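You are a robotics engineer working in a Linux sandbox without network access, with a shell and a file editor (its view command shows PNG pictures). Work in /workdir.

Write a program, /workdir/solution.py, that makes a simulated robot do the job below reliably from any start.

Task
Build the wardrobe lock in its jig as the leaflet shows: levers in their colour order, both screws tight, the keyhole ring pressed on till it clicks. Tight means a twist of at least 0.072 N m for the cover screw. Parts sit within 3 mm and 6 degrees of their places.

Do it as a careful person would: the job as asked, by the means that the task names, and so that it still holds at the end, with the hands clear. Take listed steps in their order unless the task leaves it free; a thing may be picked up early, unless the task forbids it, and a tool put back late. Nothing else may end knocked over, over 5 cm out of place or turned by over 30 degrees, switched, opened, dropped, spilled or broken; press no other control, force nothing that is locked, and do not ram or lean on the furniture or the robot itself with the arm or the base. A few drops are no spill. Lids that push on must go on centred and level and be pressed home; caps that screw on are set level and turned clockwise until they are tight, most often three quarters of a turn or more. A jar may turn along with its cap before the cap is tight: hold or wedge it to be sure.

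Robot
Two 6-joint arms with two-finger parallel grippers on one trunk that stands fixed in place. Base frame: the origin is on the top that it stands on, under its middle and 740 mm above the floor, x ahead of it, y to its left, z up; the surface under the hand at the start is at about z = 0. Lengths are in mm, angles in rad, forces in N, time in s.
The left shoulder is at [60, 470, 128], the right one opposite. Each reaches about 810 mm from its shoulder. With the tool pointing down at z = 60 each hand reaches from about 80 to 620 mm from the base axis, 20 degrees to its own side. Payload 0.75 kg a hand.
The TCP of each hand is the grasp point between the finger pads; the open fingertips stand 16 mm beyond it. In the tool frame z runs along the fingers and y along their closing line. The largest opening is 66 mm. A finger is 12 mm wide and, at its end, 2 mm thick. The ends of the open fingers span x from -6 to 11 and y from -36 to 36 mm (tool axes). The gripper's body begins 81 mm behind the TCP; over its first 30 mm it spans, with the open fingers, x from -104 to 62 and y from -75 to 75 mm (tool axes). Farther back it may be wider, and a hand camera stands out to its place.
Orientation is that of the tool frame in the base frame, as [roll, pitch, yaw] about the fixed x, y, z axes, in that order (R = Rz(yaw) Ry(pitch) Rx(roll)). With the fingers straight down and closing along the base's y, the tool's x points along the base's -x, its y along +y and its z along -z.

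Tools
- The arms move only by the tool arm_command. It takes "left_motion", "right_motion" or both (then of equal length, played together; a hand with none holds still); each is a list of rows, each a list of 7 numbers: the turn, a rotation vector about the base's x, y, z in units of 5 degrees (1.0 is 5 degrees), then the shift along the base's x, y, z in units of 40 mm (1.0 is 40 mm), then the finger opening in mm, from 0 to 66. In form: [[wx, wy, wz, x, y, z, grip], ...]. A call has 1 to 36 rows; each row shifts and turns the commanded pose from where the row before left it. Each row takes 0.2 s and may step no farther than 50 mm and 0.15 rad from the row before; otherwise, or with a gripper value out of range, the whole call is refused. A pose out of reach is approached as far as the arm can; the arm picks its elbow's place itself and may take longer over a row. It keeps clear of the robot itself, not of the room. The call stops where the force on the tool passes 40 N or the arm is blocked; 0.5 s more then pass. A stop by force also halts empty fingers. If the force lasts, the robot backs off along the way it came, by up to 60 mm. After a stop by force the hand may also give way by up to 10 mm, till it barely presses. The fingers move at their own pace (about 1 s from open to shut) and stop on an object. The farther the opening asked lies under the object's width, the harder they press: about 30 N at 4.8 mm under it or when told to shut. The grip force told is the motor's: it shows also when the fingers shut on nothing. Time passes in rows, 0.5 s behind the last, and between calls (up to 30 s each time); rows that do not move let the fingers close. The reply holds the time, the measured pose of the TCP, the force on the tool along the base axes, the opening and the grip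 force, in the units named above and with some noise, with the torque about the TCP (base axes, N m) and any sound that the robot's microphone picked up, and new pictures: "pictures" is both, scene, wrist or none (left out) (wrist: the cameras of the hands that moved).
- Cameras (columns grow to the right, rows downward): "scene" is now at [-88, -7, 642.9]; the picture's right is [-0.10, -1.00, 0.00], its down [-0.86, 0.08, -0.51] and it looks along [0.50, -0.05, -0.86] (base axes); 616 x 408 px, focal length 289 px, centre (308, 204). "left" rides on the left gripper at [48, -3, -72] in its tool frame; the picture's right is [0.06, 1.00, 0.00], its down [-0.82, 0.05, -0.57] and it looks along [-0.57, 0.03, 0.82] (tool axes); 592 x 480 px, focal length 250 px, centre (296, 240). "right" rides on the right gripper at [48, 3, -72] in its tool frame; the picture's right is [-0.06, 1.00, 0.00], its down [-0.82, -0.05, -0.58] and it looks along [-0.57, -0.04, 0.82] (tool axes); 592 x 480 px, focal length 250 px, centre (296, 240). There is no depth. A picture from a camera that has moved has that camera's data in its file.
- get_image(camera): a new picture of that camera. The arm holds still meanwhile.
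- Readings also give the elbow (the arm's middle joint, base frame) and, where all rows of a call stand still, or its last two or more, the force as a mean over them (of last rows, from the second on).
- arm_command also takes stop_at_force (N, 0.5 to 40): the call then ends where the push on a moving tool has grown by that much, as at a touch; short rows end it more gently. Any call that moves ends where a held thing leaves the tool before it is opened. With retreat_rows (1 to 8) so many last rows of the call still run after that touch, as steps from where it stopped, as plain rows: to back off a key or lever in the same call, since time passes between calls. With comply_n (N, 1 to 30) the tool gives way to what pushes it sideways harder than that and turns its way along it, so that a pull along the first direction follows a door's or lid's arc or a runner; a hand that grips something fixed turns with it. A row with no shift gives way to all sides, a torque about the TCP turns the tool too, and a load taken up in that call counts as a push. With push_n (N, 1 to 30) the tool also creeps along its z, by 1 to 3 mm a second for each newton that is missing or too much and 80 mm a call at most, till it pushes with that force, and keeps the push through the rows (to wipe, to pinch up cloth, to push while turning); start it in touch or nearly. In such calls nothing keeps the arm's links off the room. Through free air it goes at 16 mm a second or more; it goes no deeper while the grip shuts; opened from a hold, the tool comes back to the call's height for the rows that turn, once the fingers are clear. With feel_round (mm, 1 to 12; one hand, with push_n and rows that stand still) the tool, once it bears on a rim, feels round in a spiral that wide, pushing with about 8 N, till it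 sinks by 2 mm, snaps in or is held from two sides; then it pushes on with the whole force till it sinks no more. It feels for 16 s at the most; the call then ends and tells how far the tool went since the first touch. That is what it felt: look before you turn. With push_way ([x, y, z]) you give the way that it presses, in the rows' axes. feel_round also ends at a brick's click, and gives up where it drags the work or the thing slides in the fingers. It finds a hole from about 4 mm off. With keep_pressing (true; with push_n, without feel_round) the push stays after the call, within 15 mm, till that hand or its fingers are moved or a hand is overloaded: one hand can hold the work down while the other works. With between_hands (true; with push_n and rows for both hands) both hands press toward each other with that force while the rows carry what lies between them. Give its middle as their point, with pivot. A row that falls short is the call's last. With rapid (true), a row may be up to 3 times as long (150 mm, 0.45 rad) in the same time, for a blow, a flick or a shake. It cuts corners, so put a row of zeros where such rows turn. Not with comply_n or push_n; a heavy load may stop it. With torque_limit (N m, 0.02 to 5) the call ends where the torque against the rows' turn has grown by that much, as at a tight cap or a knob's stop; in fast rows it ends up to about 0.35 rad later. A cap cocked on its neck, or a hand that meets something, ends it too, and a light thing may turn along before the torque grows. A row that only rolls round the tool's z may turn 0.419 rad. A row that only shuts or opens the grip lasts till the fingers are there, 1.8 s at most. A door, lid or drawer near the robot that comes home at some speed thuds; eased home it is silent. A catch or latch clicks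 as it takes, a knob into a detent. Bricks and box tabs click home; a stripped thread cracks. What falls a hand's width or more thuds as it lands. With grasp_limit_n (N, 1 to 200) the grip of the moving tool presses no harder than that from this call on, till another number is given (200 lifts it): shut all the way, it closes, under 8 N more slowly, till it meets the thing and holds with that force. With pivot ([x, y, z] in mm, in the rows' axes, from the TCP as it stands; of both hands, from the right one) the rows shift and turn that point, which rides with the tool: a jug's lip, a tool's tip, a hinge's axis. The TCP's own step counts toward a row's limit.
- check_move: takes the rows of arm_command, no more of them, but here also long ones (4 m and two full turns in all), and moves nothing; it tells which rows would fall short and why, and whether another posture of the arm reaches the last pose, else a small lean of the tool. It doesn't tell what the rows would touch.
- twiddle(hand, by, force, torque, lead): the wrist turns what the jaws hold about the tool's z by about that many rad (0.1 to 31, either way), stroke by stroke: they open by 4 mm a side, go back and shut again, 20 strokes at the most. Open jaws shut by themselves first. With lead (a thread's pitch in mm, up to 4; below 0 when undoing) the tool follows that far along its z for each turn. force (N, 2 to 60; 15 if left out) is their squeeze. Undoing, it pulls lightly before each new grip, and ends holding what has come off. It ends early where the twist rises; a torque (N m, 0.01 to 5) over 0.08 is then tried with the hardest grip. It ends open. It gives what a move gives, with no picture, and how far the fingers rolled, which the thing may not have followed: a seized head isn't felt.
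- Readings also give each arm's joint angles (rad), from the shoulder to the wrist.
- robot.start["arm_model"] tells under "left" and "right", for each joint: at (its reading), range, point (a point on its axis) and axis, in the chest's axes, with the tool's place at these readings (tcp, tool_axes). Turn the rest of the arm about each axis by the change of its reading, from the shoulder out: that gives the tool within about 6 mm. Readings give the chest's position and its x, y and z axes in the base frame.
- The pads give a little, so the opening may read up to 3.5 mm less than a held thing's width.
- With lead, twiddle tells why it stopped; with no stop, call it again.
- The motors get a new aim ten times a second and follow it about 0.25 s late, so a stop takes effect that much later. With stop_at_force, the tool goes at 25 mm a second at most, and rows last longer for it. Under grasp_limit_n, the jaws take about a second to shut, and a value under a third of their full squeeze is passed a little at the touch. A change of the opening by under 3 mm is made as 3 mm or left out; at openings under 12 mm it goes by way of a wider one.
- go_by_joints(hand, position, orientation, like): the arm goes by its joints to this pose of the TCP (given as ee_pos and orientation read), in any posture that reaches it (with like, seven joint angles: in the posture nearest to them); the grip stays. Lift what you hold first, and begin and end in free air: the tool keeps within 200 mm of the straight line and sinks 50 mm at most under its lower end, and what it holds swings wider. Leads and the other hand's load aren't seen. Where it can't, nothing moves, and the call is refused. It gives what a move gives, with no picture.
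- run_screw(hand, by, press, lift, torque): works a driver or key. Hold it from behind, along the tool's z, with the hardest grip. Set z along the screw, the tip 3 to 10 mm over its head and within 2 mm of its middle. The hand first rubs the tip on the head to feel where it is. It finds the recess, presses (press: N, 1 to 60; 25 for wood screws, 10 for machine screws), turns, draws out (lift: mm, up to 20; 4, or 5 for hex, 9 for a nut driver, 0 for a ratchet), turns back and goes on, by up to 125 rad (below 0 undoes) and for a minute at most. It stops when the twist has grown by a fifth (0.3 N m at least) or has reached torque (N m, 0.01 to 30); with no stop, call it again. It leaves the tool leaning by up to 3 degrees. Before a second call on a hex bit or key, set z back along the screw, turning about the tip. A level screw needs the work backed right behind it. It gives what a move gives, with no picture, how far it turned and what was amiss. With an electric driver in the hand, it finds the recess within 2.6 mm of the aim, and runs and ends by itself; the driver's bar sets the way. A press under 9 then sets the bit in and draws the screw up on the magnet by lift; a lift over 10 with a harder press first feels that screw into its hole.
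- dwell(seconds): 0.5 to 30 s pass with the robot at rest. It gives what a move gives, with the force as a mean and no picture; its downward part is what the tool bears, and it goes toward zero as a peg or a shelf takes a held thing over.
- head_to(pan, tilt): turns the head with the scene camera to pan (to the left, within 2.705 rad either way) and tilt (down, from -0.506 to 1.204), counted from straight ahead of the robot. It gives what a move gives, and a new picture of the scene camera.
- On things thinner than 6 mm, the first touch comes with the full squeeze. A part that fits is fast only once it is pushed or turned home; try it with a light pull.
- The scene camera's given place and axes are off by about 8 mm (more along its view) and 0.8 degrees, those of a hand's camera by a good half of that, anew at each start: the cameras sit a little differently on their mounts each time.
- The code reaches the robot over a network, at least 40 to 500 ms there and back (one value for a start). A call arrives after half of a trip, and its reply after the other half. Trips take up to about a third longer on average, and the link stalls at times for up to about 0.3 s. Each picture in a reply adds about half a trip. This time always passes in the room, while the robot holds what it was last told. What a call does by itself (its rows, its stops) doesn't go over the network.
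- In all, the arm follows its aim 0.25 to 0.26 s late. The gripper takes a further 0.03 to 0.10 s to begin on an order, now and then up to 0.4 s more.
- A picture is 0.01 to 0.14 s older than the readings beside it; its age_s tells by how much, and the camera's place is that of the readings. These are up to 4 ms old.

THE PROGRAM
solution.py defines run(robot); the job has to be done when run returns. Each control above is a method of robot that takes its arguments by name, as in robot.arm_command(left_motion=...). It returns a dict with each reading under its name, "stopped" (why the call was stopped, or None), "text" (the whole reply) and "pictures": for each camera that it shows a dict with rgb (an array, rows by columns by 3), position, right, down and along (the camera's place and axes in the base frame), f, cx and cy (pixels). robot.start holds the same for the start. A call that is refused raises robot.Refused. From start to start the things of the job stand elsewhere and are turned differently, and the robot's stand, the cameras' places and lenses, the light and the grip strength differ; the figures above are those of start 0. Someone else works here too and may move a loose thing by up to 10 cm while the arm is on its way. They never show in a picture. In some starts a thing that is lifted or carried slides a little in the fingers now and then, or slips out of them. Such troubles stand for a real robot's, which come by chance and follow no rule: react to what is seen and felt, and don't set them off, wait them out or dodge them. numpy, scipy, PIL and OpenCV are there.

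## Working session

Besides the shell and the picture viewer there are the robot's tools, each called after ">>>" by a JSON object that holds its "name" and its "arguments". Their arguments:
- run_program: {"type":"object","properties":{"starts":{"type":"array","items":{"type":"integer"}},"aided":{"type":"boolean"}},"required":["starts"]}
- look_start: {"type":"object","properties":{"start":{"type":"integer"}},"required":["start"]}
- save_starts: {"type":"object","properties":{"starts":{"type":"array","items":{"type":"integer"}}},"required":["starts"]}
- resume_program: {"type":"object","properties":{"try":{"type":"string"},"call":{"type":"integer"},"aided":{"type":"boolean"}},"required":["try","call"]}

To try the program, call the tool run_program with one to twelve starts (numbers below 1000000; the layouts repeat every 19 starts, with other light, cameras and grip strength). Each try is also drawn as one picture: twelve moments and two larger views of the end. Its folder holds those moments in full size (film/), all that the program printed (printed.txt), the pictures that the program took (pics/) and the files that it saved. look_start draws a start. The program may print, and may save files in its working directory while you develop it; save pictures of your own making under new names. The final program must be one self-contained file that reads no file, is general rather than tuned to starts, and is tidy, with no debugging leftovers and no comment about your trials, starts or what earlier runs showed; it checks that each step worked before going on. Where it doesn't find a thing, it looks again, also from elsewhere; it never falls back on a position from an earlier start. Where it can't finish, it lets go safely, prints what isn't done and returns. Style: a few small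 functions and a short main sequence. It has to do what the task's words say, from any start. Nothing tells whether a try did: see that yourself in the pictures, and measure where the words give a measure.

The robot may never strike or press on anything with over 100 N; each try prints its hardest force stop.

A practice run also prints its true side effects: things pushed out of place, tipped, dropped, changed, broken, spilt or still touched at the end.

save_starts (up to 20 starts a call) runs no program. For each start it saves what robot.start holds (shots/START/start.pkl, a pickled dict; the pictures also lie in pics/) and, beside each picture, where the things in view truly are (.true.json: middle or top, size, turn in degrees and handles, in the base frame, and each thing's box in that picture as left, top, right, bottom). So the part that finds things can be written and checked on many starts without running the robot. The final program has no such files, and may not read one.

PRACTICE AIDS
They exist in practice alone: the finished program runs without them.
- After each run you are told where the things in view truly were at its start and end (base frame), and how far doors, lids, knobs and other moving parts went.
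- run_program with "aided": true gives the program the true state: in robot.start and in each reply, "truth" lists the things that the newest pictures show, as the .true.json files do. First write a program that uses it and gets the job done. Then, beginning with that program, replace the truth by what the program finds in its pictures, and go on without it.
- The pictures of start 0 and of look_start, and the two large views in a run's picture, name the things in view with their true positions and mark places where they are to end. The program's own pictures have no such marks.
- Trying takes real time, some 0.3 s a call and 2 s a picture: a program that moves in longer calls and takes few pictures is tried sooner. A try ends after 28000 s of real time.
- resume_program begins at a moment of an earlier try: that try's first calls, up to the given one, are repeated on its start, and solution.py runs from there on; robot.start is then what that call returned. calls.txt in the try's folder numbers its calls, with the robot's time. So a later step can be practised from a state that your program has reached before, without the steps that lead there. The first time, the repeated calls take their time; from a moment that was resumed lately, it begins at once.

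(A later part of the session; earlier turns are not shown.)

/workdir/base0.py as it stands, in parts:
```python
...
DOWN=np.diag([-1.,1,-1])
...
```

View /workdir/v/a.png

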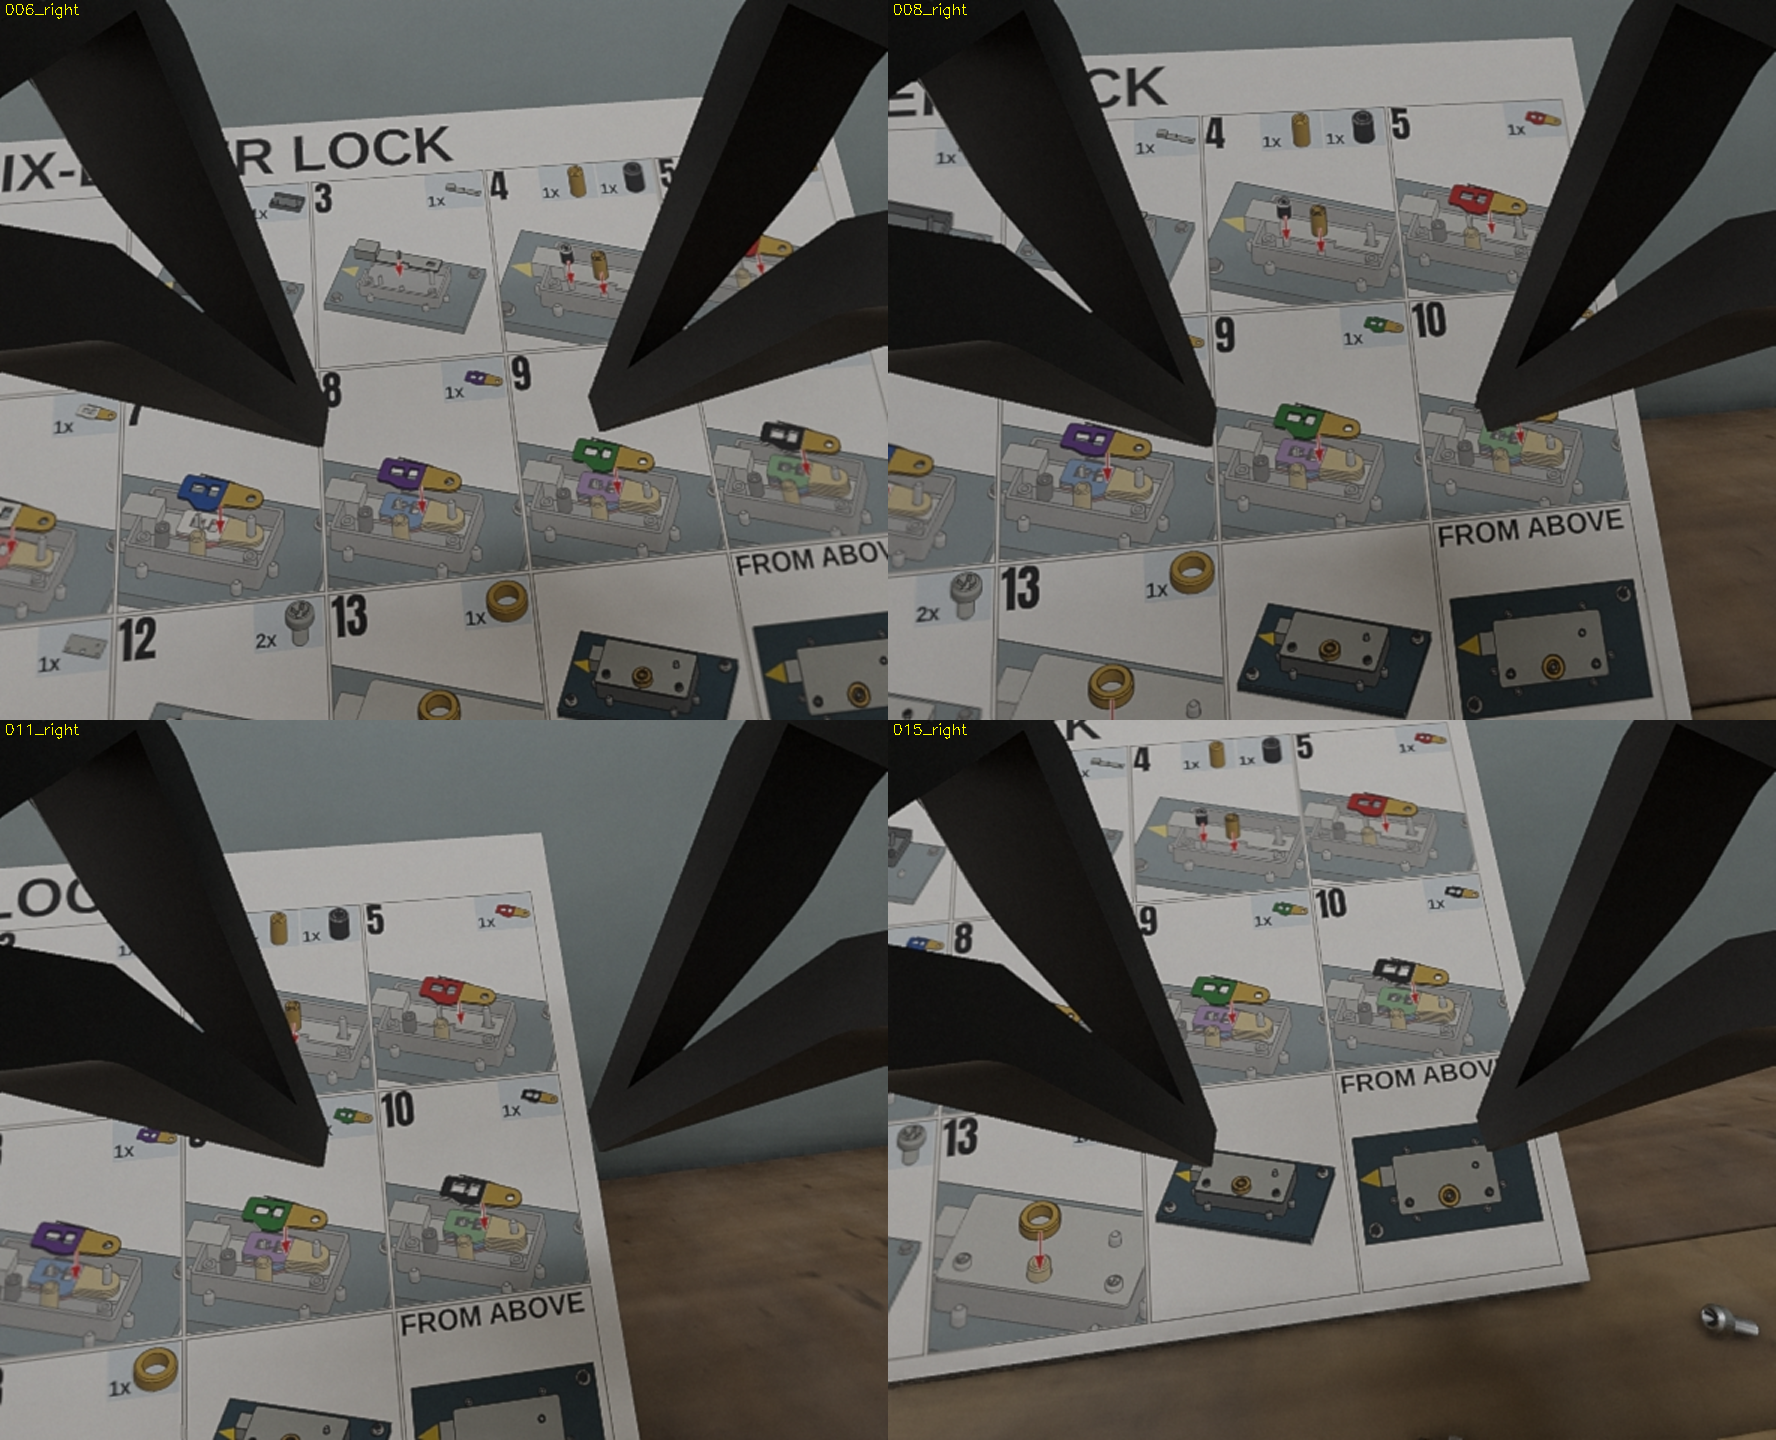

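View /workdir/v/b.png

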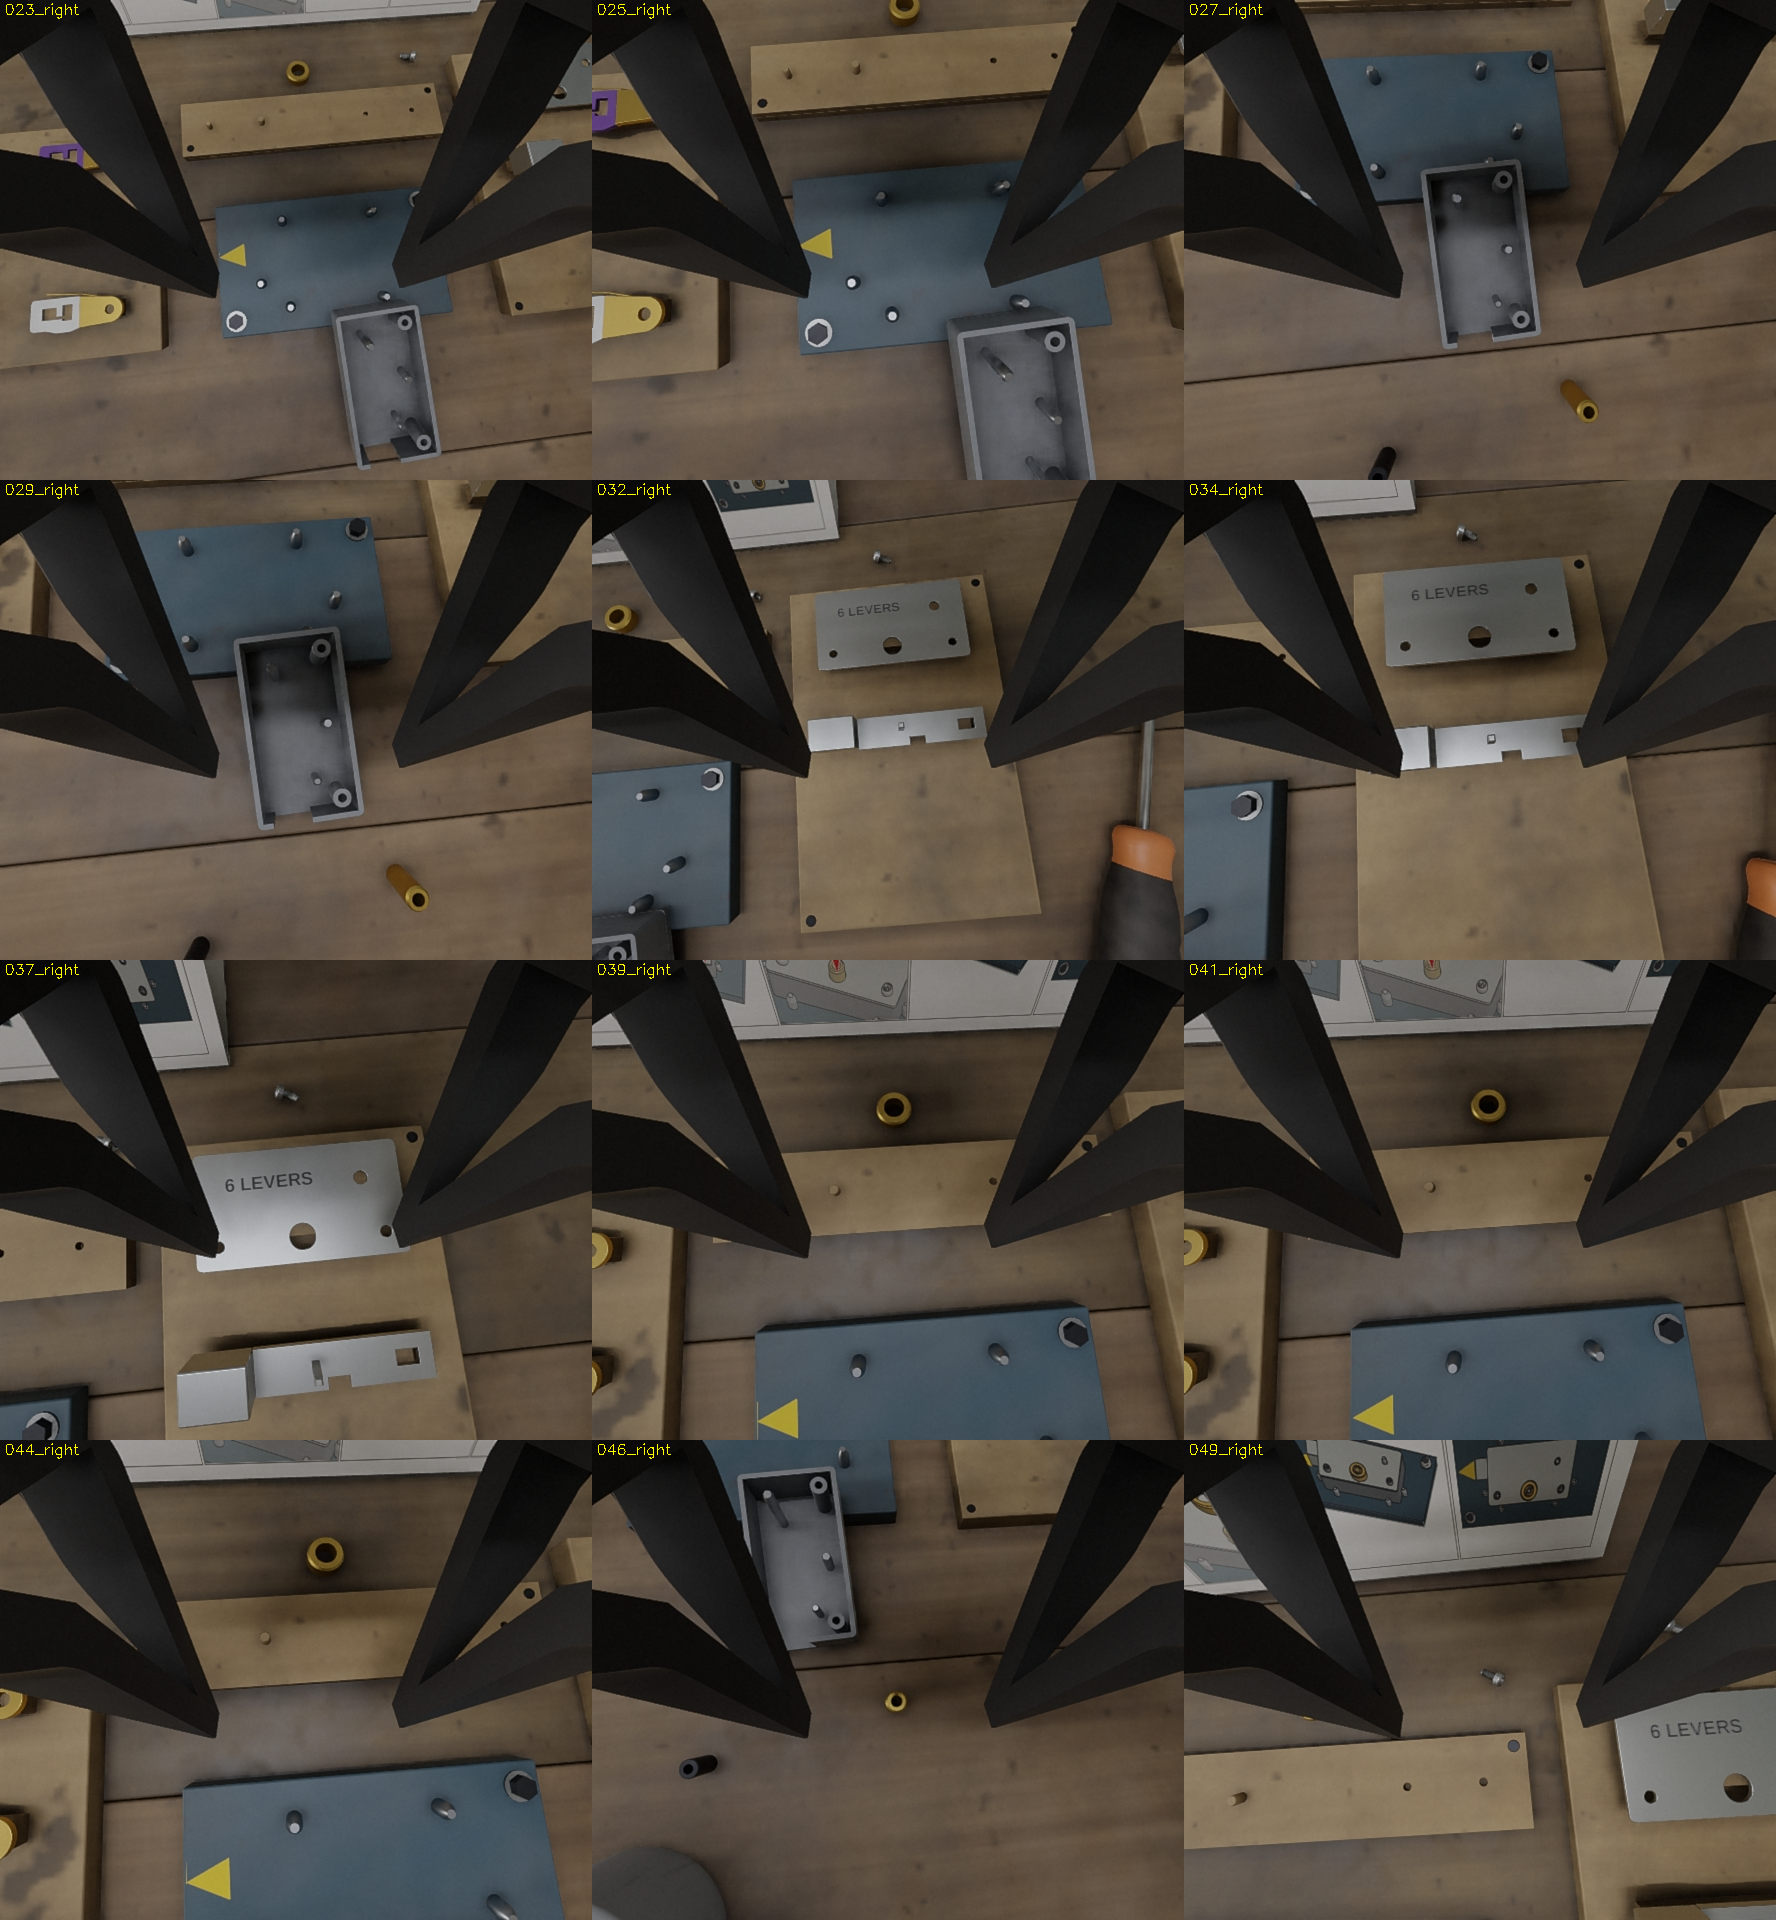

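```bash
cd /workdir; cat > kin0.py <<'E'
class Kin:
    def __init__(s,start,h):
        m=start['arm_model'][h]; J=[0,1,3,4,5,6]; s.J=J
        o=np.array([0,0,128.0])
        s.q0=np.array(m['at'])[J]; s.P=np.array(m['point'])[J]+o; s.A=np.array(m['axis'])[J]
        s.A/=np.linalg.norm(s.A,axis=1)[:,None]
        s.p0=np.array(m['tcp'])+o; s.R0=Rot.from_matrix(np.array(m['tool_axes']).T).as_matrix()
        s.lim=np.array(m['range'])[J]
    def fk(s,q,jac=False):
        R=np.eye(3); t=np.zeros(3); ax=[];pt=[]
        for a,p,d in zip(s.A,s.P,q-s.q0):
            ax.append(R@a); pt.append(R@p+t)
            Ri=Rot.from_rotvec(a*d).as_matrix()
            t=t+R@(p-Ri@p); R=R@Ri
        p=R@s.p0+t
        if jac: return p,R@s.R0,np.array([np.r_[np.cross(a,p-c),a] for a,c in zip(ax,pt)]).T
        return p,R@s.R0
    def ik(s,p,R,q):
        q=np.array(q,float)
        for i in range(30):
            p1,R1,J=s.fk(q,True)
            e=np.r_[p-p1,Rot.from_matrix(R@R1.T).as_rotvec()]
            d=np.linalg.solve(J,e); q+=d/max(1,np.abs(d).max()/0.3)
            if np.abs(d).max()<1e-7: break
        return q
E
cat > t.py <<'E'
exec(open('base0.py').read()); exec(open('kin0.py').read())
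st=pickle.load(open('shots/0/start.pkl','rb'))
k=Kin(st,'right')
for r in pickle.load(open('runs/004_start0/log.pkl','rb')):
    if 'right_ee_pos' in r:
        q=np.array(r['right_joint angles'])[k.J]; p,R=k.fk(q)
        Rm=Rot.from_euler('xyz',r['right_orientation']).as_matrix()
        print(q,p-r['right_ee_pos'],np.degrees(Rot.from_matrix(R@Rm.T).as_rotvec()))
    elif 'pictures' in r:
        c=r['pictures']['right']; Rc=np.array([c['right'],c['down'],c['along']]).T
        print('   cam',Rm.T@(np.array(c['position'])-pl),(Rm.T@Rc).T.ravel().round(4).tolist(),c['f'])
    if 'right_ee_pos' in r: pl=np.array(r['right_ee_pos'])
for s in range(19):
    st=pickle.load(open(f'shots/{s}/start.pkl','rb'))
    for h in ['left','right']:
        c=st['pictures'][h]; Rm=Rot.from_euler('xyz',st[h+'_orientation']).as_matrix();Rc=np.array([c['right'],c['down'],c['along']]).T
        print(s,h,Rm.T@(np.array(c['position'])-st[h+'_ee_pos']),(Rm.T@Rc).T.ravel(),c['f'],c['cx'],c['cy'],c['rgb'].shape,c['rgb'].mean((0,1)).round())
    print('   scene',st['pictures']['scene']['f'],st['pictures']['scene']['rgb'].shape, st['arm_model']['right']['point'][1],st['chest position'])
E
python3 t.py | cut -c1-170 | sed -n '1,14p;42,200p'
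```

```text
[0.88 0.17 1.32 0.   1.67 0.88] [-0.29 -0.06 -0.47] [-0.15  0.08 -0.07]
[ 0.94  0.61  0.88 -0.5   1.31  0.98] [ 0.35 -0.78 -0.44] [-0.09  0.08 -0.07]
   cam [ 45.92   3.76 -71.65] [-0.0625, 0.9981, -0.0049, -0.8127, -0.0537, -0.5803, -0.5793, -0.0323, 0.8145] 250.5
[ 0.84  0.83  0.51 -0.45  1.38  0.83] [-0.21  0.5  -0.1 ] [0.01 0.01 0.08]
   cam [ 46.16   3.54 -72.15] [-0.0617, 0.9981, -0.0029, -0.8162, -0.0521, -0.5754, -0.5744, -0.033, 0.8178] 250.5
[ 0.74  0.56  1.06 -0.44  1.11  0.85] [-0.43  0.43  0.15] [-0.06 -0.05  0.  ]
   cam [ 46.65   2.67 -71.82] [-0.0621, 0.9981, 0.0015, -0.8174, -0.05, -0.5738, -0.5726, -0.0367, 0.819] 250.5
[ 0.65  0.38  1.28 -0.42  1.01  0.8 ] [0.24 0.06 0.47] [-0.02 -0.06  0.04]
   cam [ 46.79   2.92 -71.54] [-0.0601, 0.9982, -0.0008, -0.8174, -0.0498, -0.574, -0.5729, -0.0339, 0.8188] 250.5
[ 0.8   0.32  1.51 -0.54  0.93  1.04] [0.22 0.05 0.2 ] [-0.05  0.01 -0.06]
   cam [ 47.16   3.33 -72.1 ] [-0.0607, 0.9981, 0.0009, -0.8166, -0.0491, -0.5753, -0.5742, -0.0357, 0.818] 250.5
[ 0.76  0.38  1.58 -0.6   0.77  1.11] [ 0.05 -0.24  0.43] [ 0.08 -0.03  0.07]
   cam [ 46.81   3.01 -71.1 ] [-0.0604, 0.9982, -0.0022, -0.8166, -0.0507, -0.5752, -0.5741, -0.0329, 0.8181] 250.5
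[ 0.89  0.68  1.14 -0.57  1.    1.14] [-0.08  0.4   0.36] [ 0.06 -0.05  0.01]
[0.82 0.05 1.64 0.   1.48 0.84] [-0.09  0.21  0.45] [ 0.08 -0.04 -0.02]
0 left [ 46.94  -4.2  -71.54] [ 0.06  1.   -0.   -0.82  0.05 -0.58 -0.57  0.04  0.82] 250.5 296.0 240.0 (480, 592, 3) [121. 113. 103.]
0 right [ 46.7   3.2 -72.1] [-0.06  1.   -0.   -0.82 -0.05 -0.58 -0.57 -0.04  0.82] 250.5 296.0 240.0 (480, 592, 3) [97. 91. 82.]
   scene 288.7 (408, 616, 3) [60.0, -470.0, 0.0] [-0.1, -0.1, 128.1]
1 left [ 47.16  -4.55 -71.37] [ 0.06  1.   -0.   -0.82  0.05 -0.58 -0.58  0.04  0.82] 250.5 296.0 240.0 (480, 592, 3) [105.  94.  81.]
1 right [ 46.86   2.92 -72.2 ] [-0.06  1.    0.   -0.82 -0.05 -0.58 -0.57 -0.03  0.82] 250.5 296.0 240.0 (480, 592, 3) [99. 90. 80.]
   scene 293.8 (408, 616, 3) [60.0, -470.0, 0.0] [-0.1, -0.1, 128.0]
2 left [ 47.11  -4.06 -71.81] [ 0.06  1.    0.   -0.82  0.05 -0.58 -0.57  0.03  0.82] 250.5 296.0 240.0 (480, 592, 3) [108.  99.  85.]
2 right [ 46.8    3.16 -72.  ] [-0.06  1.    0.   -0.82 -0.05 -0.58 -0.58 -0.03  0.82] 250.5 296.0 240.0 (480, 592, 3) [111. 107.  97.]
   scene 269.5 (408, 616, 3) [60.0, -470.0, 0.0] [0.1, 0.1, 128.0]
3 left [ 46.79  -4.12 -71.52] [ 0.06  1.   -0.   -0.82  0.05 -0.58 -0.57  0.03  0.82] 250.5 296.0 240.0 (480, 592, 3) [88. 83. 75.]
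3 right [ 46.75   3.41 -72.32] [-0.06  1.   -0.   -0.82 -0.05 -0.58 -0.57 -0.03  0.82] 250.5 296.0 240.0 (480, 592, 3) [101.  97.  90.]
   scene 292.1 (408, 616, 3) [60.0, -470.0, 0.0] [0.0, -0.0, 128.1]
4 left [ 47.19  -4.35 -71.29] [ 0.06  1.   -0.   -0.82  0.05 -0.58 -0.57  0.04  0.82] 250.5 296.0 240.0 (480, 592, 3) [93. 89. 81.]
4 right [ 46.89   3.31 -71.92] [-0.06  1.   -0.   -0.82 -0.05 -0.57 -0.57 -0.04  0.82] 250.5 296.0 240.0 (480, 592, 3) [105.  99.  89.]
   scene 304.7 (408, 616, 3) [60.0, -470.0, 0.0] [-0.1, 0.1, 128.1]
5 left [ 46.98  -4.36 -71.53] [ 0.06  1.   -0.   -0.82  0.05 -0.58 -0.57  0.04  0.82] 250.5 296.0 240.0 (480, 592, 3) [106.  95.  82.]
5 right [ 46.6    3.27 -71.8 ] [-0.06  1.   -0.   -0.82 -0.05 -0.58 -0.57 -0.03  0.82] 250.5 296.0 240.0 (480, 592, 3) [85. 83. 77.]
   scene 285.7 (408, 616, 3) [60.0, -470.0, 0.0] [0.0, 0.0, 127.8]
6 left [ 48.3   -4.07 -70.38] [ 0.06  1.   -0.   -0.82  0.05 -0.58 -0.57  0.04  0.82] 250.5 296.0 240.0 (480, 592, 3) [106.  98.  88.]
6 right [ 47.07   3.24 -72.14] [-0.06  1.   -0.   -0.82 -0.05 -0.57 -0.57 -0.03  0.82] 250.5 296.0 240.0 (480, 592, 3) [104.  98.  88.]
   scene 244.2 (408, 616, 3) [60.0, -470.0, 0.0] [0.1, -0.1, 128.0]
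7 left [ 47.3   -4.4  -71.51] [ 0.06  1.   -0.   -0.82  0.05 -0.58 -0.57  0.04  0.82] 250.5 296.0 240.0 (480, 592, 3) [117. 107.  96.]
7 right [ 47.1    3.17 -71.81] [-0.06  1.   -0.   -0.82 -0.05 -0.58 -0.57 -0.03  0.82] 250.5 296.0 240.0 (480, 592, 3) [120. 109.  98.]
   scene 282.7 (408, 616, 3) [60.0, -470.0, 0.0] [-0.0, 0.1, 128.0]
8 left [ 47.    -4.3  -71.54] [ 0.06  1.   -0.   -0.82  0.05 -0.57 -0.57  0.04  0.82] 250.5 296.0 240.0 (480, 592, 3) [120. 115. 102.]
8 right [ 46.86   3.22 -71.86] [-0.06  1.   -0.   -0.82 -0.05 -0.57 -0.57 -0.03  0.82] 250.5 296.0 240.0 (480, 592, 3) [108. 103.  92.]
   scene 319.2 (408, 616, 3) [60.0, -470.0, 0.0] [0.1, -0.1, 127.9]
9 left [ 46.94  -4.2  -71.53] [ 0.06  1.    0.   -0.82  0.05 -0.58 -0.58  0.03  0.82] 250.5 296.0 240.0 (480, 592, 3) [94. 83. 70.]
9 right [ 46.86   3.28 -71.69] [-0.06  1.    0.   -0.82 -0.05 -0.58 -0.58 -0.04  0.82] 250.5 296.0 240.0 (480, 592, 3) [93. 86. 74.]
   scene 252.1 (408, 616, 3) [60.0, -470.0, 0.0] [0.2, -0.2, 128.1]
10 left [ 46.96  -4.43 -71.49] [ 0.06  1.   -0.   -0.82  0.05 -0.58 -0.57  0.04  0.82] 250.5 296.0 240.0 (480, 592, 3) [89. 85. 79.]
10 right [ 47.09   3.12 -72.04] [-0.06  1.   -0.   -0.82 -0.05 -0.58 -0.58 -0.03  0.82] 250.5 296.0 240.0 (480, 592, 3) [85. 85. 82.]
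   scene 319.8 (408, 616, 3) [60.0, -470.0, 0.0] [-0.0, 0.0, 128.2]
11 left [ 46.94  -4.34 -71.23] [ 0.06  1.   -0.   -0.82  0.05 -0.58 -0.57  0.03  0.82] 250.5 296.0 240.0 (480, 592, 3) [111. 100.  87.]
11 right [ 46.8    3.17 -72.02] [-0.06  1.   -0.   -0.82 -0.05 -0.57 -0.57 -0.03  0.82] 250.5 296.0 240.0 (480, 592, 3) [43. 39. 33.]
   scene 306.6 (408, 616, 3) [60.0, -470.0, 0.0] [0.1, 0.1, 127.9]
12 left [ 47.    -4.07 -71.72] [ 0.06  1.   -0.   -0.82  0.05 -0.57 -0.57  0.03  0.82] 250.5 296.0 240.0 (480, 592, 3) [86. 84. 80.]
12 right [ 46.65   3.21 -72.22] [-0.06  1.   -0.   -0.82 -0.05 -0.57 -0.57 -0.03  0.82] 250.5 296.0 240.0 (480, 592, 3) [100.  95.  90.]
   scene 280.9 (408, 616, 3) [60.0, -470.0, 0.0] [-0.2, -0.1, 128.2]
13 left [ 46.84  -4.13 -71.48] [ 0.06  1.    0.   -0.82  0.05 -0.57 -0.57  0.03  0.82] 250.5 296.0 240.0 (480, 592, 3) [97. 91. 80.]
13 right [ 47.01   3.24 -72.12] [-0.06  1.    0.   -0.82 -0.05 -0.57 -0.57 -0.04  0.82] 250.5 296.0 240.0 (480, 592, 3) [93. 87. 77.]
   scene 252.7 (408, 616, 3) [60.0, -470.0, 0.0] [-0.1, 0.1, 127.7]
14 left [ 47.    -4.05 -71.5 ] [ 0.06  1.    0.   -0.82  0.05 -0.57 -0.57  0.03  0.82] 250.5 296.0 240.0 (480, 592, 3) [95. 90. 79.]
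14 right [ 46.7    3.17 -71.82] [-0.06  1.   -0.   -0.82 -0.05 -0.58 -0.57 -0.03  0.82] 250.5 296.0 240.0 (480, 592, 3) [103.  97.  88.]
   scene 232.4 (408, 616, 3) [60.0, -470.0, 0.0] [0.0, -0.0, 128.0]
15 left [ 47.   -4.2 -71.7] [ 0.06  1.   -0.   -0.82  0.05 -0.57 -0.57  0.03  0.82] 250.5 296.0 240.0 (480, 592, 3) [116. 111.  97.]
15 right [ 46.57   3.05 -71.92] [-0.06  1.   -0.   -0.82 -0.05 -0.57 -0.57 -0.03  0.82] 250.5 296.0 240.0 (480, 592, 3) [100.  94.  82.]
   scene 272.9 (408, 616, 3) [60.0, -470.0, 0.0] [-0.0, -0.0, 128.0]
16 left [ 46.95  -4.16 -71.62] [ 0.06  1.   -0.   -0.82  0.05 -0.58 -0.57  0.03  0.82] 250.5 296.0 240.0 (480, 592, 3) [106.  97.  83.]
16 right [ 46.77   3.05 -72.06] [-0.06  1.    0.   -0.82 -0.05 -0.58 -0.57 -0.03  0.82] 250.5 296.0 240.0 (480, 592, 3) [92. 88. 76.]
   scene 252.0 (408, 616, 3) [60.0, -470.0, 0.0] [0.1, 0.1, 127.9]
17 left [ 46.89  -4.12 -71.52] [ 0.06  1.    0.   -0.82  0.05 -0.58 -0.57  0.03  0.82] 250.5 296.0 240.0 (480, 592, 3) [109. 101.  87.]
17 right [ 46.53   3.35 -71.92] [-0.06  1.    0.   -0.82 -0.05 -0.58 -0.57 -0.04  0.82] 250.5 296.0 240.0 (480, 592, 3) [90. 81. 70.]
   scene 233.5 (408, 616, 3) [60.0, -470.0, 0.0] [0.1, -0.0, 127.8]
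18 left [ 46.75  -4.01 -71.49] [ 0.06  1.   -0.   -0.82  0.05 -0.57 -0.57  0.04  0.82] 250.5 296.0 240.0 (480, 592, 3) [81. 75. 65.]
18 right [ 46.75   3.17 -72.01] [-0.06  1.   -0.   -0.82 -0.05 -0.57 -0.57 -0.03  0.82] 250.5 296.0 240.0 (480, 592, 3) [87. 82. 75.]
   scene 251.8 (408, 616, 3) [60.0, -470.0, 0.0] [0.1, 0.1, 128.1]
```

```bash
cd /workdir; cat > arm0.py <<'E'
class A:
    def __init__(s,robot,h,log):
        s.robot=robot; s.h=h; s.k=Kin(robot.start,h); s.r=robot.start; s.grip=66; s.log=log
        s.p,s.R=s.pose(); s.qc=s.q()
    def pose(s): return np.array(s.r[s.h+'_ee_pos']), Rot.from_euler('xyz',s.r[s.h+'_orientation']).as_matrix()
    def q(s): return s.k.ik(*s.pose(),np.array(s.r[s.h+'_joint angles'])[s.k.J])
    def rows(s,p,R,n=None):
        d=np.array(p)-s.p; w=Rot.from_matrix(R@s.R.T).as_rotvec()
        n=n or int(max(1,np.ceil(np.linalg.norm(d)/30),np.ceil(np.linalg.norm(w)/0.12)))
        s.p=np.array(p,float); s.R=R; s.qc=s.k.ik(s.p,R,s.qc)
        return [[*map(float,w/n/np.radians(5)),*map(float,d/n/40),s.grip]]*n
    def send(s,rows,**k):
        s.r=s.robot.arm_command(**{s.h+'_motion':rows},**k); s.log.append(dict(s.r,h=s.h,qc=s.qc.copy(),q=s.q(),pc=s.p,Rc=s.R)); return s.r
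    def go(s,p,R,n=None,hold=0,**k): return s.send(s.rows(p,R,n)+[[0]*6+[s.grip]]*hold,**k)
    def goq(s,q,**k): return s.go(*s.k.fk(q),**k)
    def show(s,t=''):
        print(t,'q-qc mrad',((s.q()-s.qc)*1e3).round(1),'dp',(s.pose()[0]-s.p).round(1),'F',s.r[s.h+'_contact_force'],s.r[s.h+'_wrist_torque'],s.r['stopped'])
E
cat base0.py kin0.py arm0.py > solution.py; cat >> solution.py <<'E'
def run(robot):
    log=[]; a=A(robot,'right',log)
    a.go([300,-100,120],DOWN); a.show()
    q0=a.qc.copy()
    seq=list(np.arange(0,64,4))+list(np.arange(60,-4,-4))+[1,2,3,10,20,25,30,31,32,33,34,35,36,37,38,39,40]
    for d in seq:
        a.goq(q0+d*1e-3); print(d,'q',((a.q()-q0)*1e3).round(1),end=' '); a.show()
    for i in range(2):
        a.r=robot.dwell(seconds=3); a.show('dwell')
    pickle.dump(log,open('log.pkl','wb'))
E
```

```text
(no output)
```

>>> {"name": "run_program", "arguments": {"starts": [0]}}

```text
start 0: the program ran to its end; ended at 58 s after 52 calls; force stops 0; side effects: none; picture: runs/005_start0/film.png
truly, at the start (base frame, mm): lock case middle [212.0, -105.0, 21.0], turned 3.0 degrees; lock bolt middle [363.0, -289.0, 31.0], turned -90.0 degrees; key barrel middle [120.0, -156.0, 14.0], turned 167.0 degrees; red lock lever middle [401.0, 208.0, 23.0], turned -90.0 degrees; white lock lever middle [282.0, 108.0, 23.0], turned -90.0 degrees; blue lock lever middle [344.0, 191.0, 23.0], turned -81.0 degrees; purple lock lever middle [402.0, 108.0, 23.0], turned -90.0 degrees; green lock lever middle [284.0, 208.0, 23.0], turned -88.0 degrees; black lock lever middle [341.0, 108.0, 23.0], turned -90.0 degrees; lock cover middle [438.0, -290.0, 23.0], turned -90.0 degrees; cover screw middle [509.0, -290.0, 4.0], turned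 -59.0 degrees; cover screw middle [488.0, -180.0, 4.0], turned 63.0 degrees; keyhole ring middle [478.0, -73.0, 4.0], turned -143.0 degrees; lock leaflet middle [629.0, -46.0, 133.0], turned -91.0 degrees; cross screwdriver middle [287.0, -436.0, 15.0], turned -20.0 degrees; new spring middle [293.0, 460.0, 20.0], turned -90.0 degrees
truly, at the end (base frame, mm): lock case middle [212.0, -105.0, 21.0], turned 3.0 degrees; lock bolt middle [363.0, -289.0, 31.0], turned -90.0 degrees; key barrel middle [120.0, -156.0, 14.0], turned 167.0 degrees; red lock lever middle [401.0, 208.0, 23.0], turned -90.0 degrees; white lock lever middle [282.0, 108.0, 23.0], turned -90.0 degrees; blue lock lever middle [344.0, 191.0, 23.0], turned -81.0 degrees; purple lock lever middle [402.0, 108.0, 23.0], turned -90.0 degrees; green lock lever middle [284.0, 208.0, 23.0], turned -88.0 degrees; black lock lever middle [341.0, 108.0, 23.0], turned -90.0 degrees; lock cover middle [438.0, -290.0, 23.0], turned -90.0 degrees; cover screw middle [509.0, -290.0, 4.0], turned -59.0 degrees; cover screw middle [488.0, -180.0, 4.0], turned 63.0 degrees; keyhole ring middle [478.0, -73.0, 4.0], turned -143.0 degrees; lock leaflet middle [629.0, -46.0, 133.0], turned -91.0 degrees; cross screwdriver middle [287.0, -436.0, 15.0], turned -20.0 degrees; new spring middle [293.0, 460.0, 20.0], turned -90.0 degrees
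 [-0.18, 0.22, -0.01] None
3 q [ 5.4 20.8 15.3  0.9 -4.   7.5]  q-qc mrad [ 2.4 17.8 12.3 -2.1 -7.   4.5] dp [ -1.8  -1.6 -11.3] F [6.9, 11.4, -1.4] [-0.21, 0.21, -0.01] None
10 q [ 8.4 19.8 21.8  4.6 -0.2  8.3]  q-qc mrad [ -1.6   9.8  11.8  -5.4 -10.2  -1.7] dp [ 0.7 -2.2 -7.7] F [7.4, 11.3, -0.9] [0.07, -0.17, 0.05] None
20 q [18.2 20.4 30.9 14.1 10.6 22. ]  q-qc mrad [-1.8  0.4 10.9 -5.9 -9.4  2. ] dp [ 1.  -2.1 -3.3] F [6.8, 9.8, 0.9] [0.19, -0.23, 0.09] None
25 q [24.  20.6 34.4 15.  15.4 25.3]  q-qc mrad [ -1.   -4.4   9.4 -10.   -9.6   0.3] dp [ 1.7 -1.8 -0.9] F [4.9, 7.5, 0.8] [0.14, -0.2, 0.04] None
30 q [26.8 20.8 43.6 25.  17.4 26.8]  q-qc mrad [ -3.2  -9.2  13.6  -5.  -12.6  -3.2] dp [ 1.4 -2.2  0. ] F [5.1, 6.5, 1.6] [0.06, -0.17, 0.06] None
31 q [28.7 20.4 45.6 27.8 21.  25.7]  q-qc mrad [ -2.3 -10.6  14.6  -3.2 -10.   -5.3] dp [ 0.4 -2.5  0.4] F [3.5, 5.6, 2.9] [-0.04, -0.1, 0.11] None
32 q [28.6 19.9 47.1 27.8 20.  25.6]  q-qc mrad [ -3.4 -12.1  15.1  -4.2 -12.   -6.4] dp [ 1.1 -2.6  0.9] F [2.9, 3.1, 2.7] [-0.09, -0.07, 0.05] None
33 q [30.1 20.9 45.8 29.1 25.  34.6]  q-qc mrad [ -2.9 -12.1  12.8  -3.9  -8.    1.6] dp [ 0.8 -2.6  1.5] F [0.5, -0.7, 0.7] [0.19, -0.28, 0.08] None
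34 q [31.2 20.7 47.2 29.2 23.8 35.6]  q-qc mrad [ -2.8 -13.3  13.2  -4.8 -10.2   1.6] dp [ 1.1 -2.3  1.9] F [3.1, 5.1, 4.4] [-0.12, -0.03, 0.05] None
35 q [31.2 21.4 46.3 31.9 25.5 34.8]  q-qc mrad [ -3.8 -13.6  11.3  -3.1  -9.5  -0.2] dp [ 1.4 -2.   2.5] F [1.4, 0.5, 0.7] [0.22, -0.26, 0.06] None
36 q [33.  21.5 45.1 31.8 26.7 34.7]  q-qc mrad [ -3.  -14.5   9.1  -4.2  -9.3  -1.3] dp [ 1.6 -1.4  3.5] F [3.4, 3.0, 3.0] [-0.03, -0.13, 0.07] None
37 q [38.  20.4 47.3 31.6 28.5 39.6]  q-qc mrad [  1.  -16.6  10.3  -5.4  -8.5   2.6] dp [ 0.1 -1.   4.1] F [-1.2, -3.4, 0.6] [0.23, -0.15, 0.0] None
38 q [38.  20.4 47.3 31.6 28.5 39.6]  q-qc mrad [  0.  -17.6   9.3  -6.4  -9.5   1.6] dp [ 0.9 -0.9  4.7] F [3.3, 3.3, 2.9] [0.1, -0.08, 0.03] None
39 q [39.1 20.4 51.5 31.4 28.7 40.4]  q-qc mrad [  0.1 -18.6  12.5  -7.6 -10.3   1.4] dp [ 0.7 -1.6  4.3] F [3.2, 3.8, 4.4] [-0.18, 0.09, 0.05] None
40 q [41.6 20.4 52.4 31.  30.8 42.9]  q-qc mrad [  1.6 -19.6  12.4  -9.   -9.2   2.9] dp [ 0.3 -1.6  4.7] F [-1.4, -4.3, 1.1] [0.23, -0.16, 0.02] None
dwell q-qc mrad [  1.8 -19.6  12.8  -8.9  -9.6   3.1] dp [ 0.2 -1.6  4.6] F [-2.7, -4.3, 1.9] [0.27, -0.17, 0.01] None
dwell q-qc mrad [  1.8 -19.6  12.8  -8.9  -9.6   3.1] dp [ 0.2 -1.6  4.6] F [-1.9, -4.2, 1.3] [0.24, -0.13, 0.03] None
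```

```bash
cd /workdir; cut -c1-175 runs/005_start0/printed.txt | head -36
```

```text
 q-qc mrad [ -1.4 -14.4   0.2  -3.6  -0.6   3. ] dp [ 1.2 -0.6  6.3] F [1.1, 1.4, 5.0] [-0.16, 0.23, 0.01] None
0 q [ -1.4 -12.3   0.8  -3.6  -3.4   3. ]  q-qc mrad [ -1.4 -12.3   0.8  -3.6  -3.4   3. ] dp [ 1.4 -0.3  5.2] F [0.7, -0.1, 4.7] [-0.2, 0.21, 0.01] None
4 q [  2.9 -11.4   5.9   3.   -2.8   5.7]  q-qc mrad [ -1.1 -15.4   1.9  -1.   -6.8   1.7] dp [1.1 0.5 6.2] F [0.4, 0.5, 4.1] [0.18, -0.18, 0.04] None
8 q [ 5.9 -8.1  9.8  5.   1.8  8.2]  q-qc mrad [ -2.1 -16.1   1.8  -3.   -6.2   0.2] dp [ 1.8 -0.1  6.5] F [0.6, 0.0, 4.2] [0.15, -0.24, 0.09] None
12 q [10.7 -7.7 18.6  5.3  7.1 12.8]  q-qc mrad [ -1.3 -19.7   6.6  -6.7  -4.9   0.8] dp [ 1.3 -1.5  6.6] F [1.1, 1.7, 4.6] [-0.06, -0.1, 0.09] None
16 q [14.7 -7.7 28.2 11.3  7.2 13.2]  q-qc mrad [ -1.3 -23.7  12.2  -4.7  -8.8  -2.8] dp [ 0.6 -1.9  6.7] F [0.9, 1.3, 3.7] [0.08, -0.2, 0.06] None
20 q [19.  -3.3 30.4 13.6 10.8 25.7]  q-qc mrad [ -1.  -23.3  10.4  -6.4  -9.2   5.7] dp [ 1.1 -1.5  7. ] F [0.5, -0.7, 3.6] [0.19, -0.22, 0.04] None
24 q [23.3  3.2 30.6 14.  17.1 27.7]  q-qc mrad [ -0.7 -20.8   6.6 -10.   -6.9   3.7] dp [ 1.9 -1.2  7. ] F [1.3, 1.5, 5.2] [0.01, -0.11, 0.09] None
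28 q [27.1  5.  40.7 18.9 18.6 27.7]  q-qc mrad [ -0.9 -23.   12.7  -9.1  -9.4  -0.3] dp [ 1.2 -2.2  6.2] F [0.1, -1.4, 2.7] [0.23, -0.18, 0.02] None
32 q [32.6  8.7 42.4 23.3 26.  31.5]  q-qc mrad [  0.6 -23.3  10.4  -8.7  -6.   -0.5] dp [ 0.6 -1.8  7. ] F [-0.8, -3.5, 2.2] [0.23, -0.14, 0.06] None
36 q [35.6 10.4 48.  30.  26.5 39.3]  q-qc mrad [ -0.4 -25.6  12.   -6.   -9.5   3.3] dp [ 0.7 -1.5  7.4] F [0.5, 0.3, 4.0] [-0.05, -0.08, 0.04] None
40 q [39.4 21.  46.9 34.4 34.1 43.1]  q-qc mrad [ -0.6 -19.    6.9  -5.6  -5.9   3.1] dp [ 1.  -0.9  6. ] F [-0.8, -1.9, 2.8] [0.22, -0.24, 0.08] None
44 q [44.7 24.6 49.4 37.5 41.1 44.8]  q-qc mrad [  0.7 -19.4   5.4  -6.5  -2.9   0.8] dp [ 0.6 -0.8  6.6] F [-1.8, -3.1, 1.4] [0.18, -0.24, 0.04] None
48 q [47.7 29.9 49.9 40.2 49.3 46.2]  q-qc mrad [ -0.3 -18.1   1.9  -7.8   1.3  -1.8] dp [ 1.4 -1.   7. ] F [0.5, -1.5, 2.9] [0.22, -0.22, 0.05] None
52 q [52.2 30.4 62.2 46.2 46.5 54.9]  q-qc mrad [  0.2 -21.6  10.2  -5.8  -5.5   2.9] dp [ 0.4 -1.5  6.2] F [2.8, 2.8, 5.0] [-0.19, 0.07, 0.02] None
56 q [55.2 33.4 64.3 48.4 48.2 55.7]  q-qc mrad [ -0.8 -22.6   8.3  -7.6  -7.8  -0.3] dp [ 1.6 -0.9  6.9] F [1.3, 1.0, 4.4] [0.23, -0.24, 0.07] None
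60 q [59.6 36.4 69.7 51.9 50.4 65.1]  q-qc mrad [ -0.4 -23.6   9.7  -8.1  -9.6   5.1] dp [ 1.5 -0.9  6.9] F [1.2, 1.0, 3.7] [0.11, -0.16, 0.08] None
60 q [59.8 36.4 70.1 51.9 50.1 65.3]  q-qc mrad [ -0.2 -23.6  10.1  -8.1  -9.9   5.3] dp [ 1.4 -0.9  6.8] F [1.6, 1.8, 4.4] [0.11, -0.15, 0.04] None
56 q [60.5 39.3 69.5 50.8 51.8 65. ]  q-qc mrad [  4.5 -16.7  13.5  -5.2  -4.2   9. ] dp [-2.  -1.8  3.3] F [-2.0, -4.6, 1.4] [-0.19, -0.04, 0.02] None
52 q [54.  39.3 66.4 50.3 52.8 61.9]  q-qc mrad [  2.  -12.7  14.4  -1.7   0.8   9.9] dp [-2.4 -3.2  1.7] F [-6.9, -11.6, -3.0] [0.29, -0.05, -0.08] None
48 q [51.  39.9 64.1 46.  49.2 51.6]  q-qc mrad [ 3.  -8.1 16.1 -2.   1.2  3.6] dp [-3.1 -3.7 -0.7] F [-6.4, -10.0, -3.7] [-0.01, 0.07, -0.03] None
44 q [46.8 39.3 61.3 42.6 45.4 48.9]  q-qc mrad [ 2.8 -4.7 17.3 -1.4  1.4  4.9] dp [-3.5 -4.1 -2.4] F [-4.7, -7.0, -3.7] [-0.12, 0.18, -0.11] None
40 q [46.5 38.1 56.6 36.6 41.1 49.1]  q-qc mrad [ 6.5 -1.9 16.6 -3.4  1.1  9.1] dp [-4.4 -3.4 -3.5] F [-4.8, -6.6, -3.3] [-0.12, 0.13, -0.04] None
36 q [42.8 38.4 55.2 33.3 29.2 47.1]  q-qc mrad [ 6.8  2.4 19.2 -2.7 -6.8 11.1] dp [-4.3 -2.7 -6.2] F [2.8, 7.1, -1.3] [-0.13, 0.18, -0.07] None
32 q [39.8 38.5 55.6 30.2 23.6 46.2]  q-qc mrad [ 7.8  6.5 23.6 -1.8 -8.4 14.2] dp [-5.4 -3.3 -9.1] F [1.4, 3.8, -3.7] [-0.15, 0.17, -0.07] None
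28 q [35.9 38.8 47.2 24.7 25.1 36.4]  q-qc mrad [ 7.9 10.8 19.2 -3.3 -2.9  8.4] dp [-5.1 -3.3 -9.7] F [-2.9, -2.2, -6.1] [0.21, -0.02, -0.04] None
24 q [28.4 39.  46.1 22.8 22.  29.7]  q-qc mrad [ 4.4 15.  22.1 -1.2 -2.   5.7] dp [ -4.8  -4.7 -12.3] F [2.0, 2.4, -4.3] [-0.24, 0.15, -0.02] None
20 q [27.4 39.  38.  14.9 21.1 29.5]  q-qc mrad [ 7.4 19.  18.  -5.1  1.1  9.5] dp [ -5.  -4. -13.] F [-0.4, 0.4, -7.3] [-0.04, 0.12, -0.04] None
16 q [22.2 30.8 35.5 12.5 12.  25.8]  q-qc mrad [ 6.2 14.8 19.5 -3.5 -4.   9.8] dp [ -4.4  -3.4 -11.8] F [2.9, 6.3, -4.6] [-0.19, 0.21, -0.06] None
12 q [17.8 30.2 30.  12.4 10.  21.7]  q-qc mrad [ 5.8 18.2 18.   0.4 -2.   9.7] dp [ -4.9  -3.  -12.9] F [-1.4, -0.1, -6.8] [0.16, -0.08, -0.05] None
8 q [15.4 28.3 24.2  6.9 11.  21.1]  q-qc mrad [ 7.4 20.3 16.2 -1.1  3.  13.1] dp [ -5.5  -3.2 -13.3] F [-0.5, 0.7, -6.3] [-0.04, 0.14, -0.08] None
4 q [11.4 23.  23.2  3.8  4.2 11.4]  q-qc mrad [ 7.4 19.  19.2 -0.2  0.2  7.4] dp [ -5.8  -3.1 -13.7] F [-0.6, 0.7, -6.5] [-0.14, 0.21, -0.07] None
0 q [ 4.7 21.1 17.7  3.5 -1.5  5. ]  q-qc mrad [ 4.7 21.1 17.7  3.5 -1.5  5. ] dp [ -5.   -2.7 -14.3] F [1.5, 4.1, -5.8] [-0.18, 0.23, -0.07] None
1 q [ 4.7 20.8 17.   2.9 -3.3  5.2]  q-qc mrad [ 3.7 19.8 16.   1.9 -4.3  4.2] dp [ -3.8  -2.2 -13.3] F [-1.3, -0.4, -6.9] [0.14, 0.07, -0.04] None
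2 q [ 5.1 21.1 14.7  1.7 -3.2  5.9]  q-qc mrad [ 3.1 19.1 12.7 -0.3 -5.2  3.9] dp [ -2.6  -1.7 -12. ] F [7.8, 11.2, -1.6] [-0.18, 0.22, -0.01] None
3 q [ 5.4 20.8 15.3  0.9 -4.   7.5]  q-qc mrad [ 2.4 17.8 12.3 -2.1 -7.   4.5] dp [ -1.8  -1.6 -11.3] F [6.9, 11.4, -1.4] [-0.21, 0.21, -0.01] None
```

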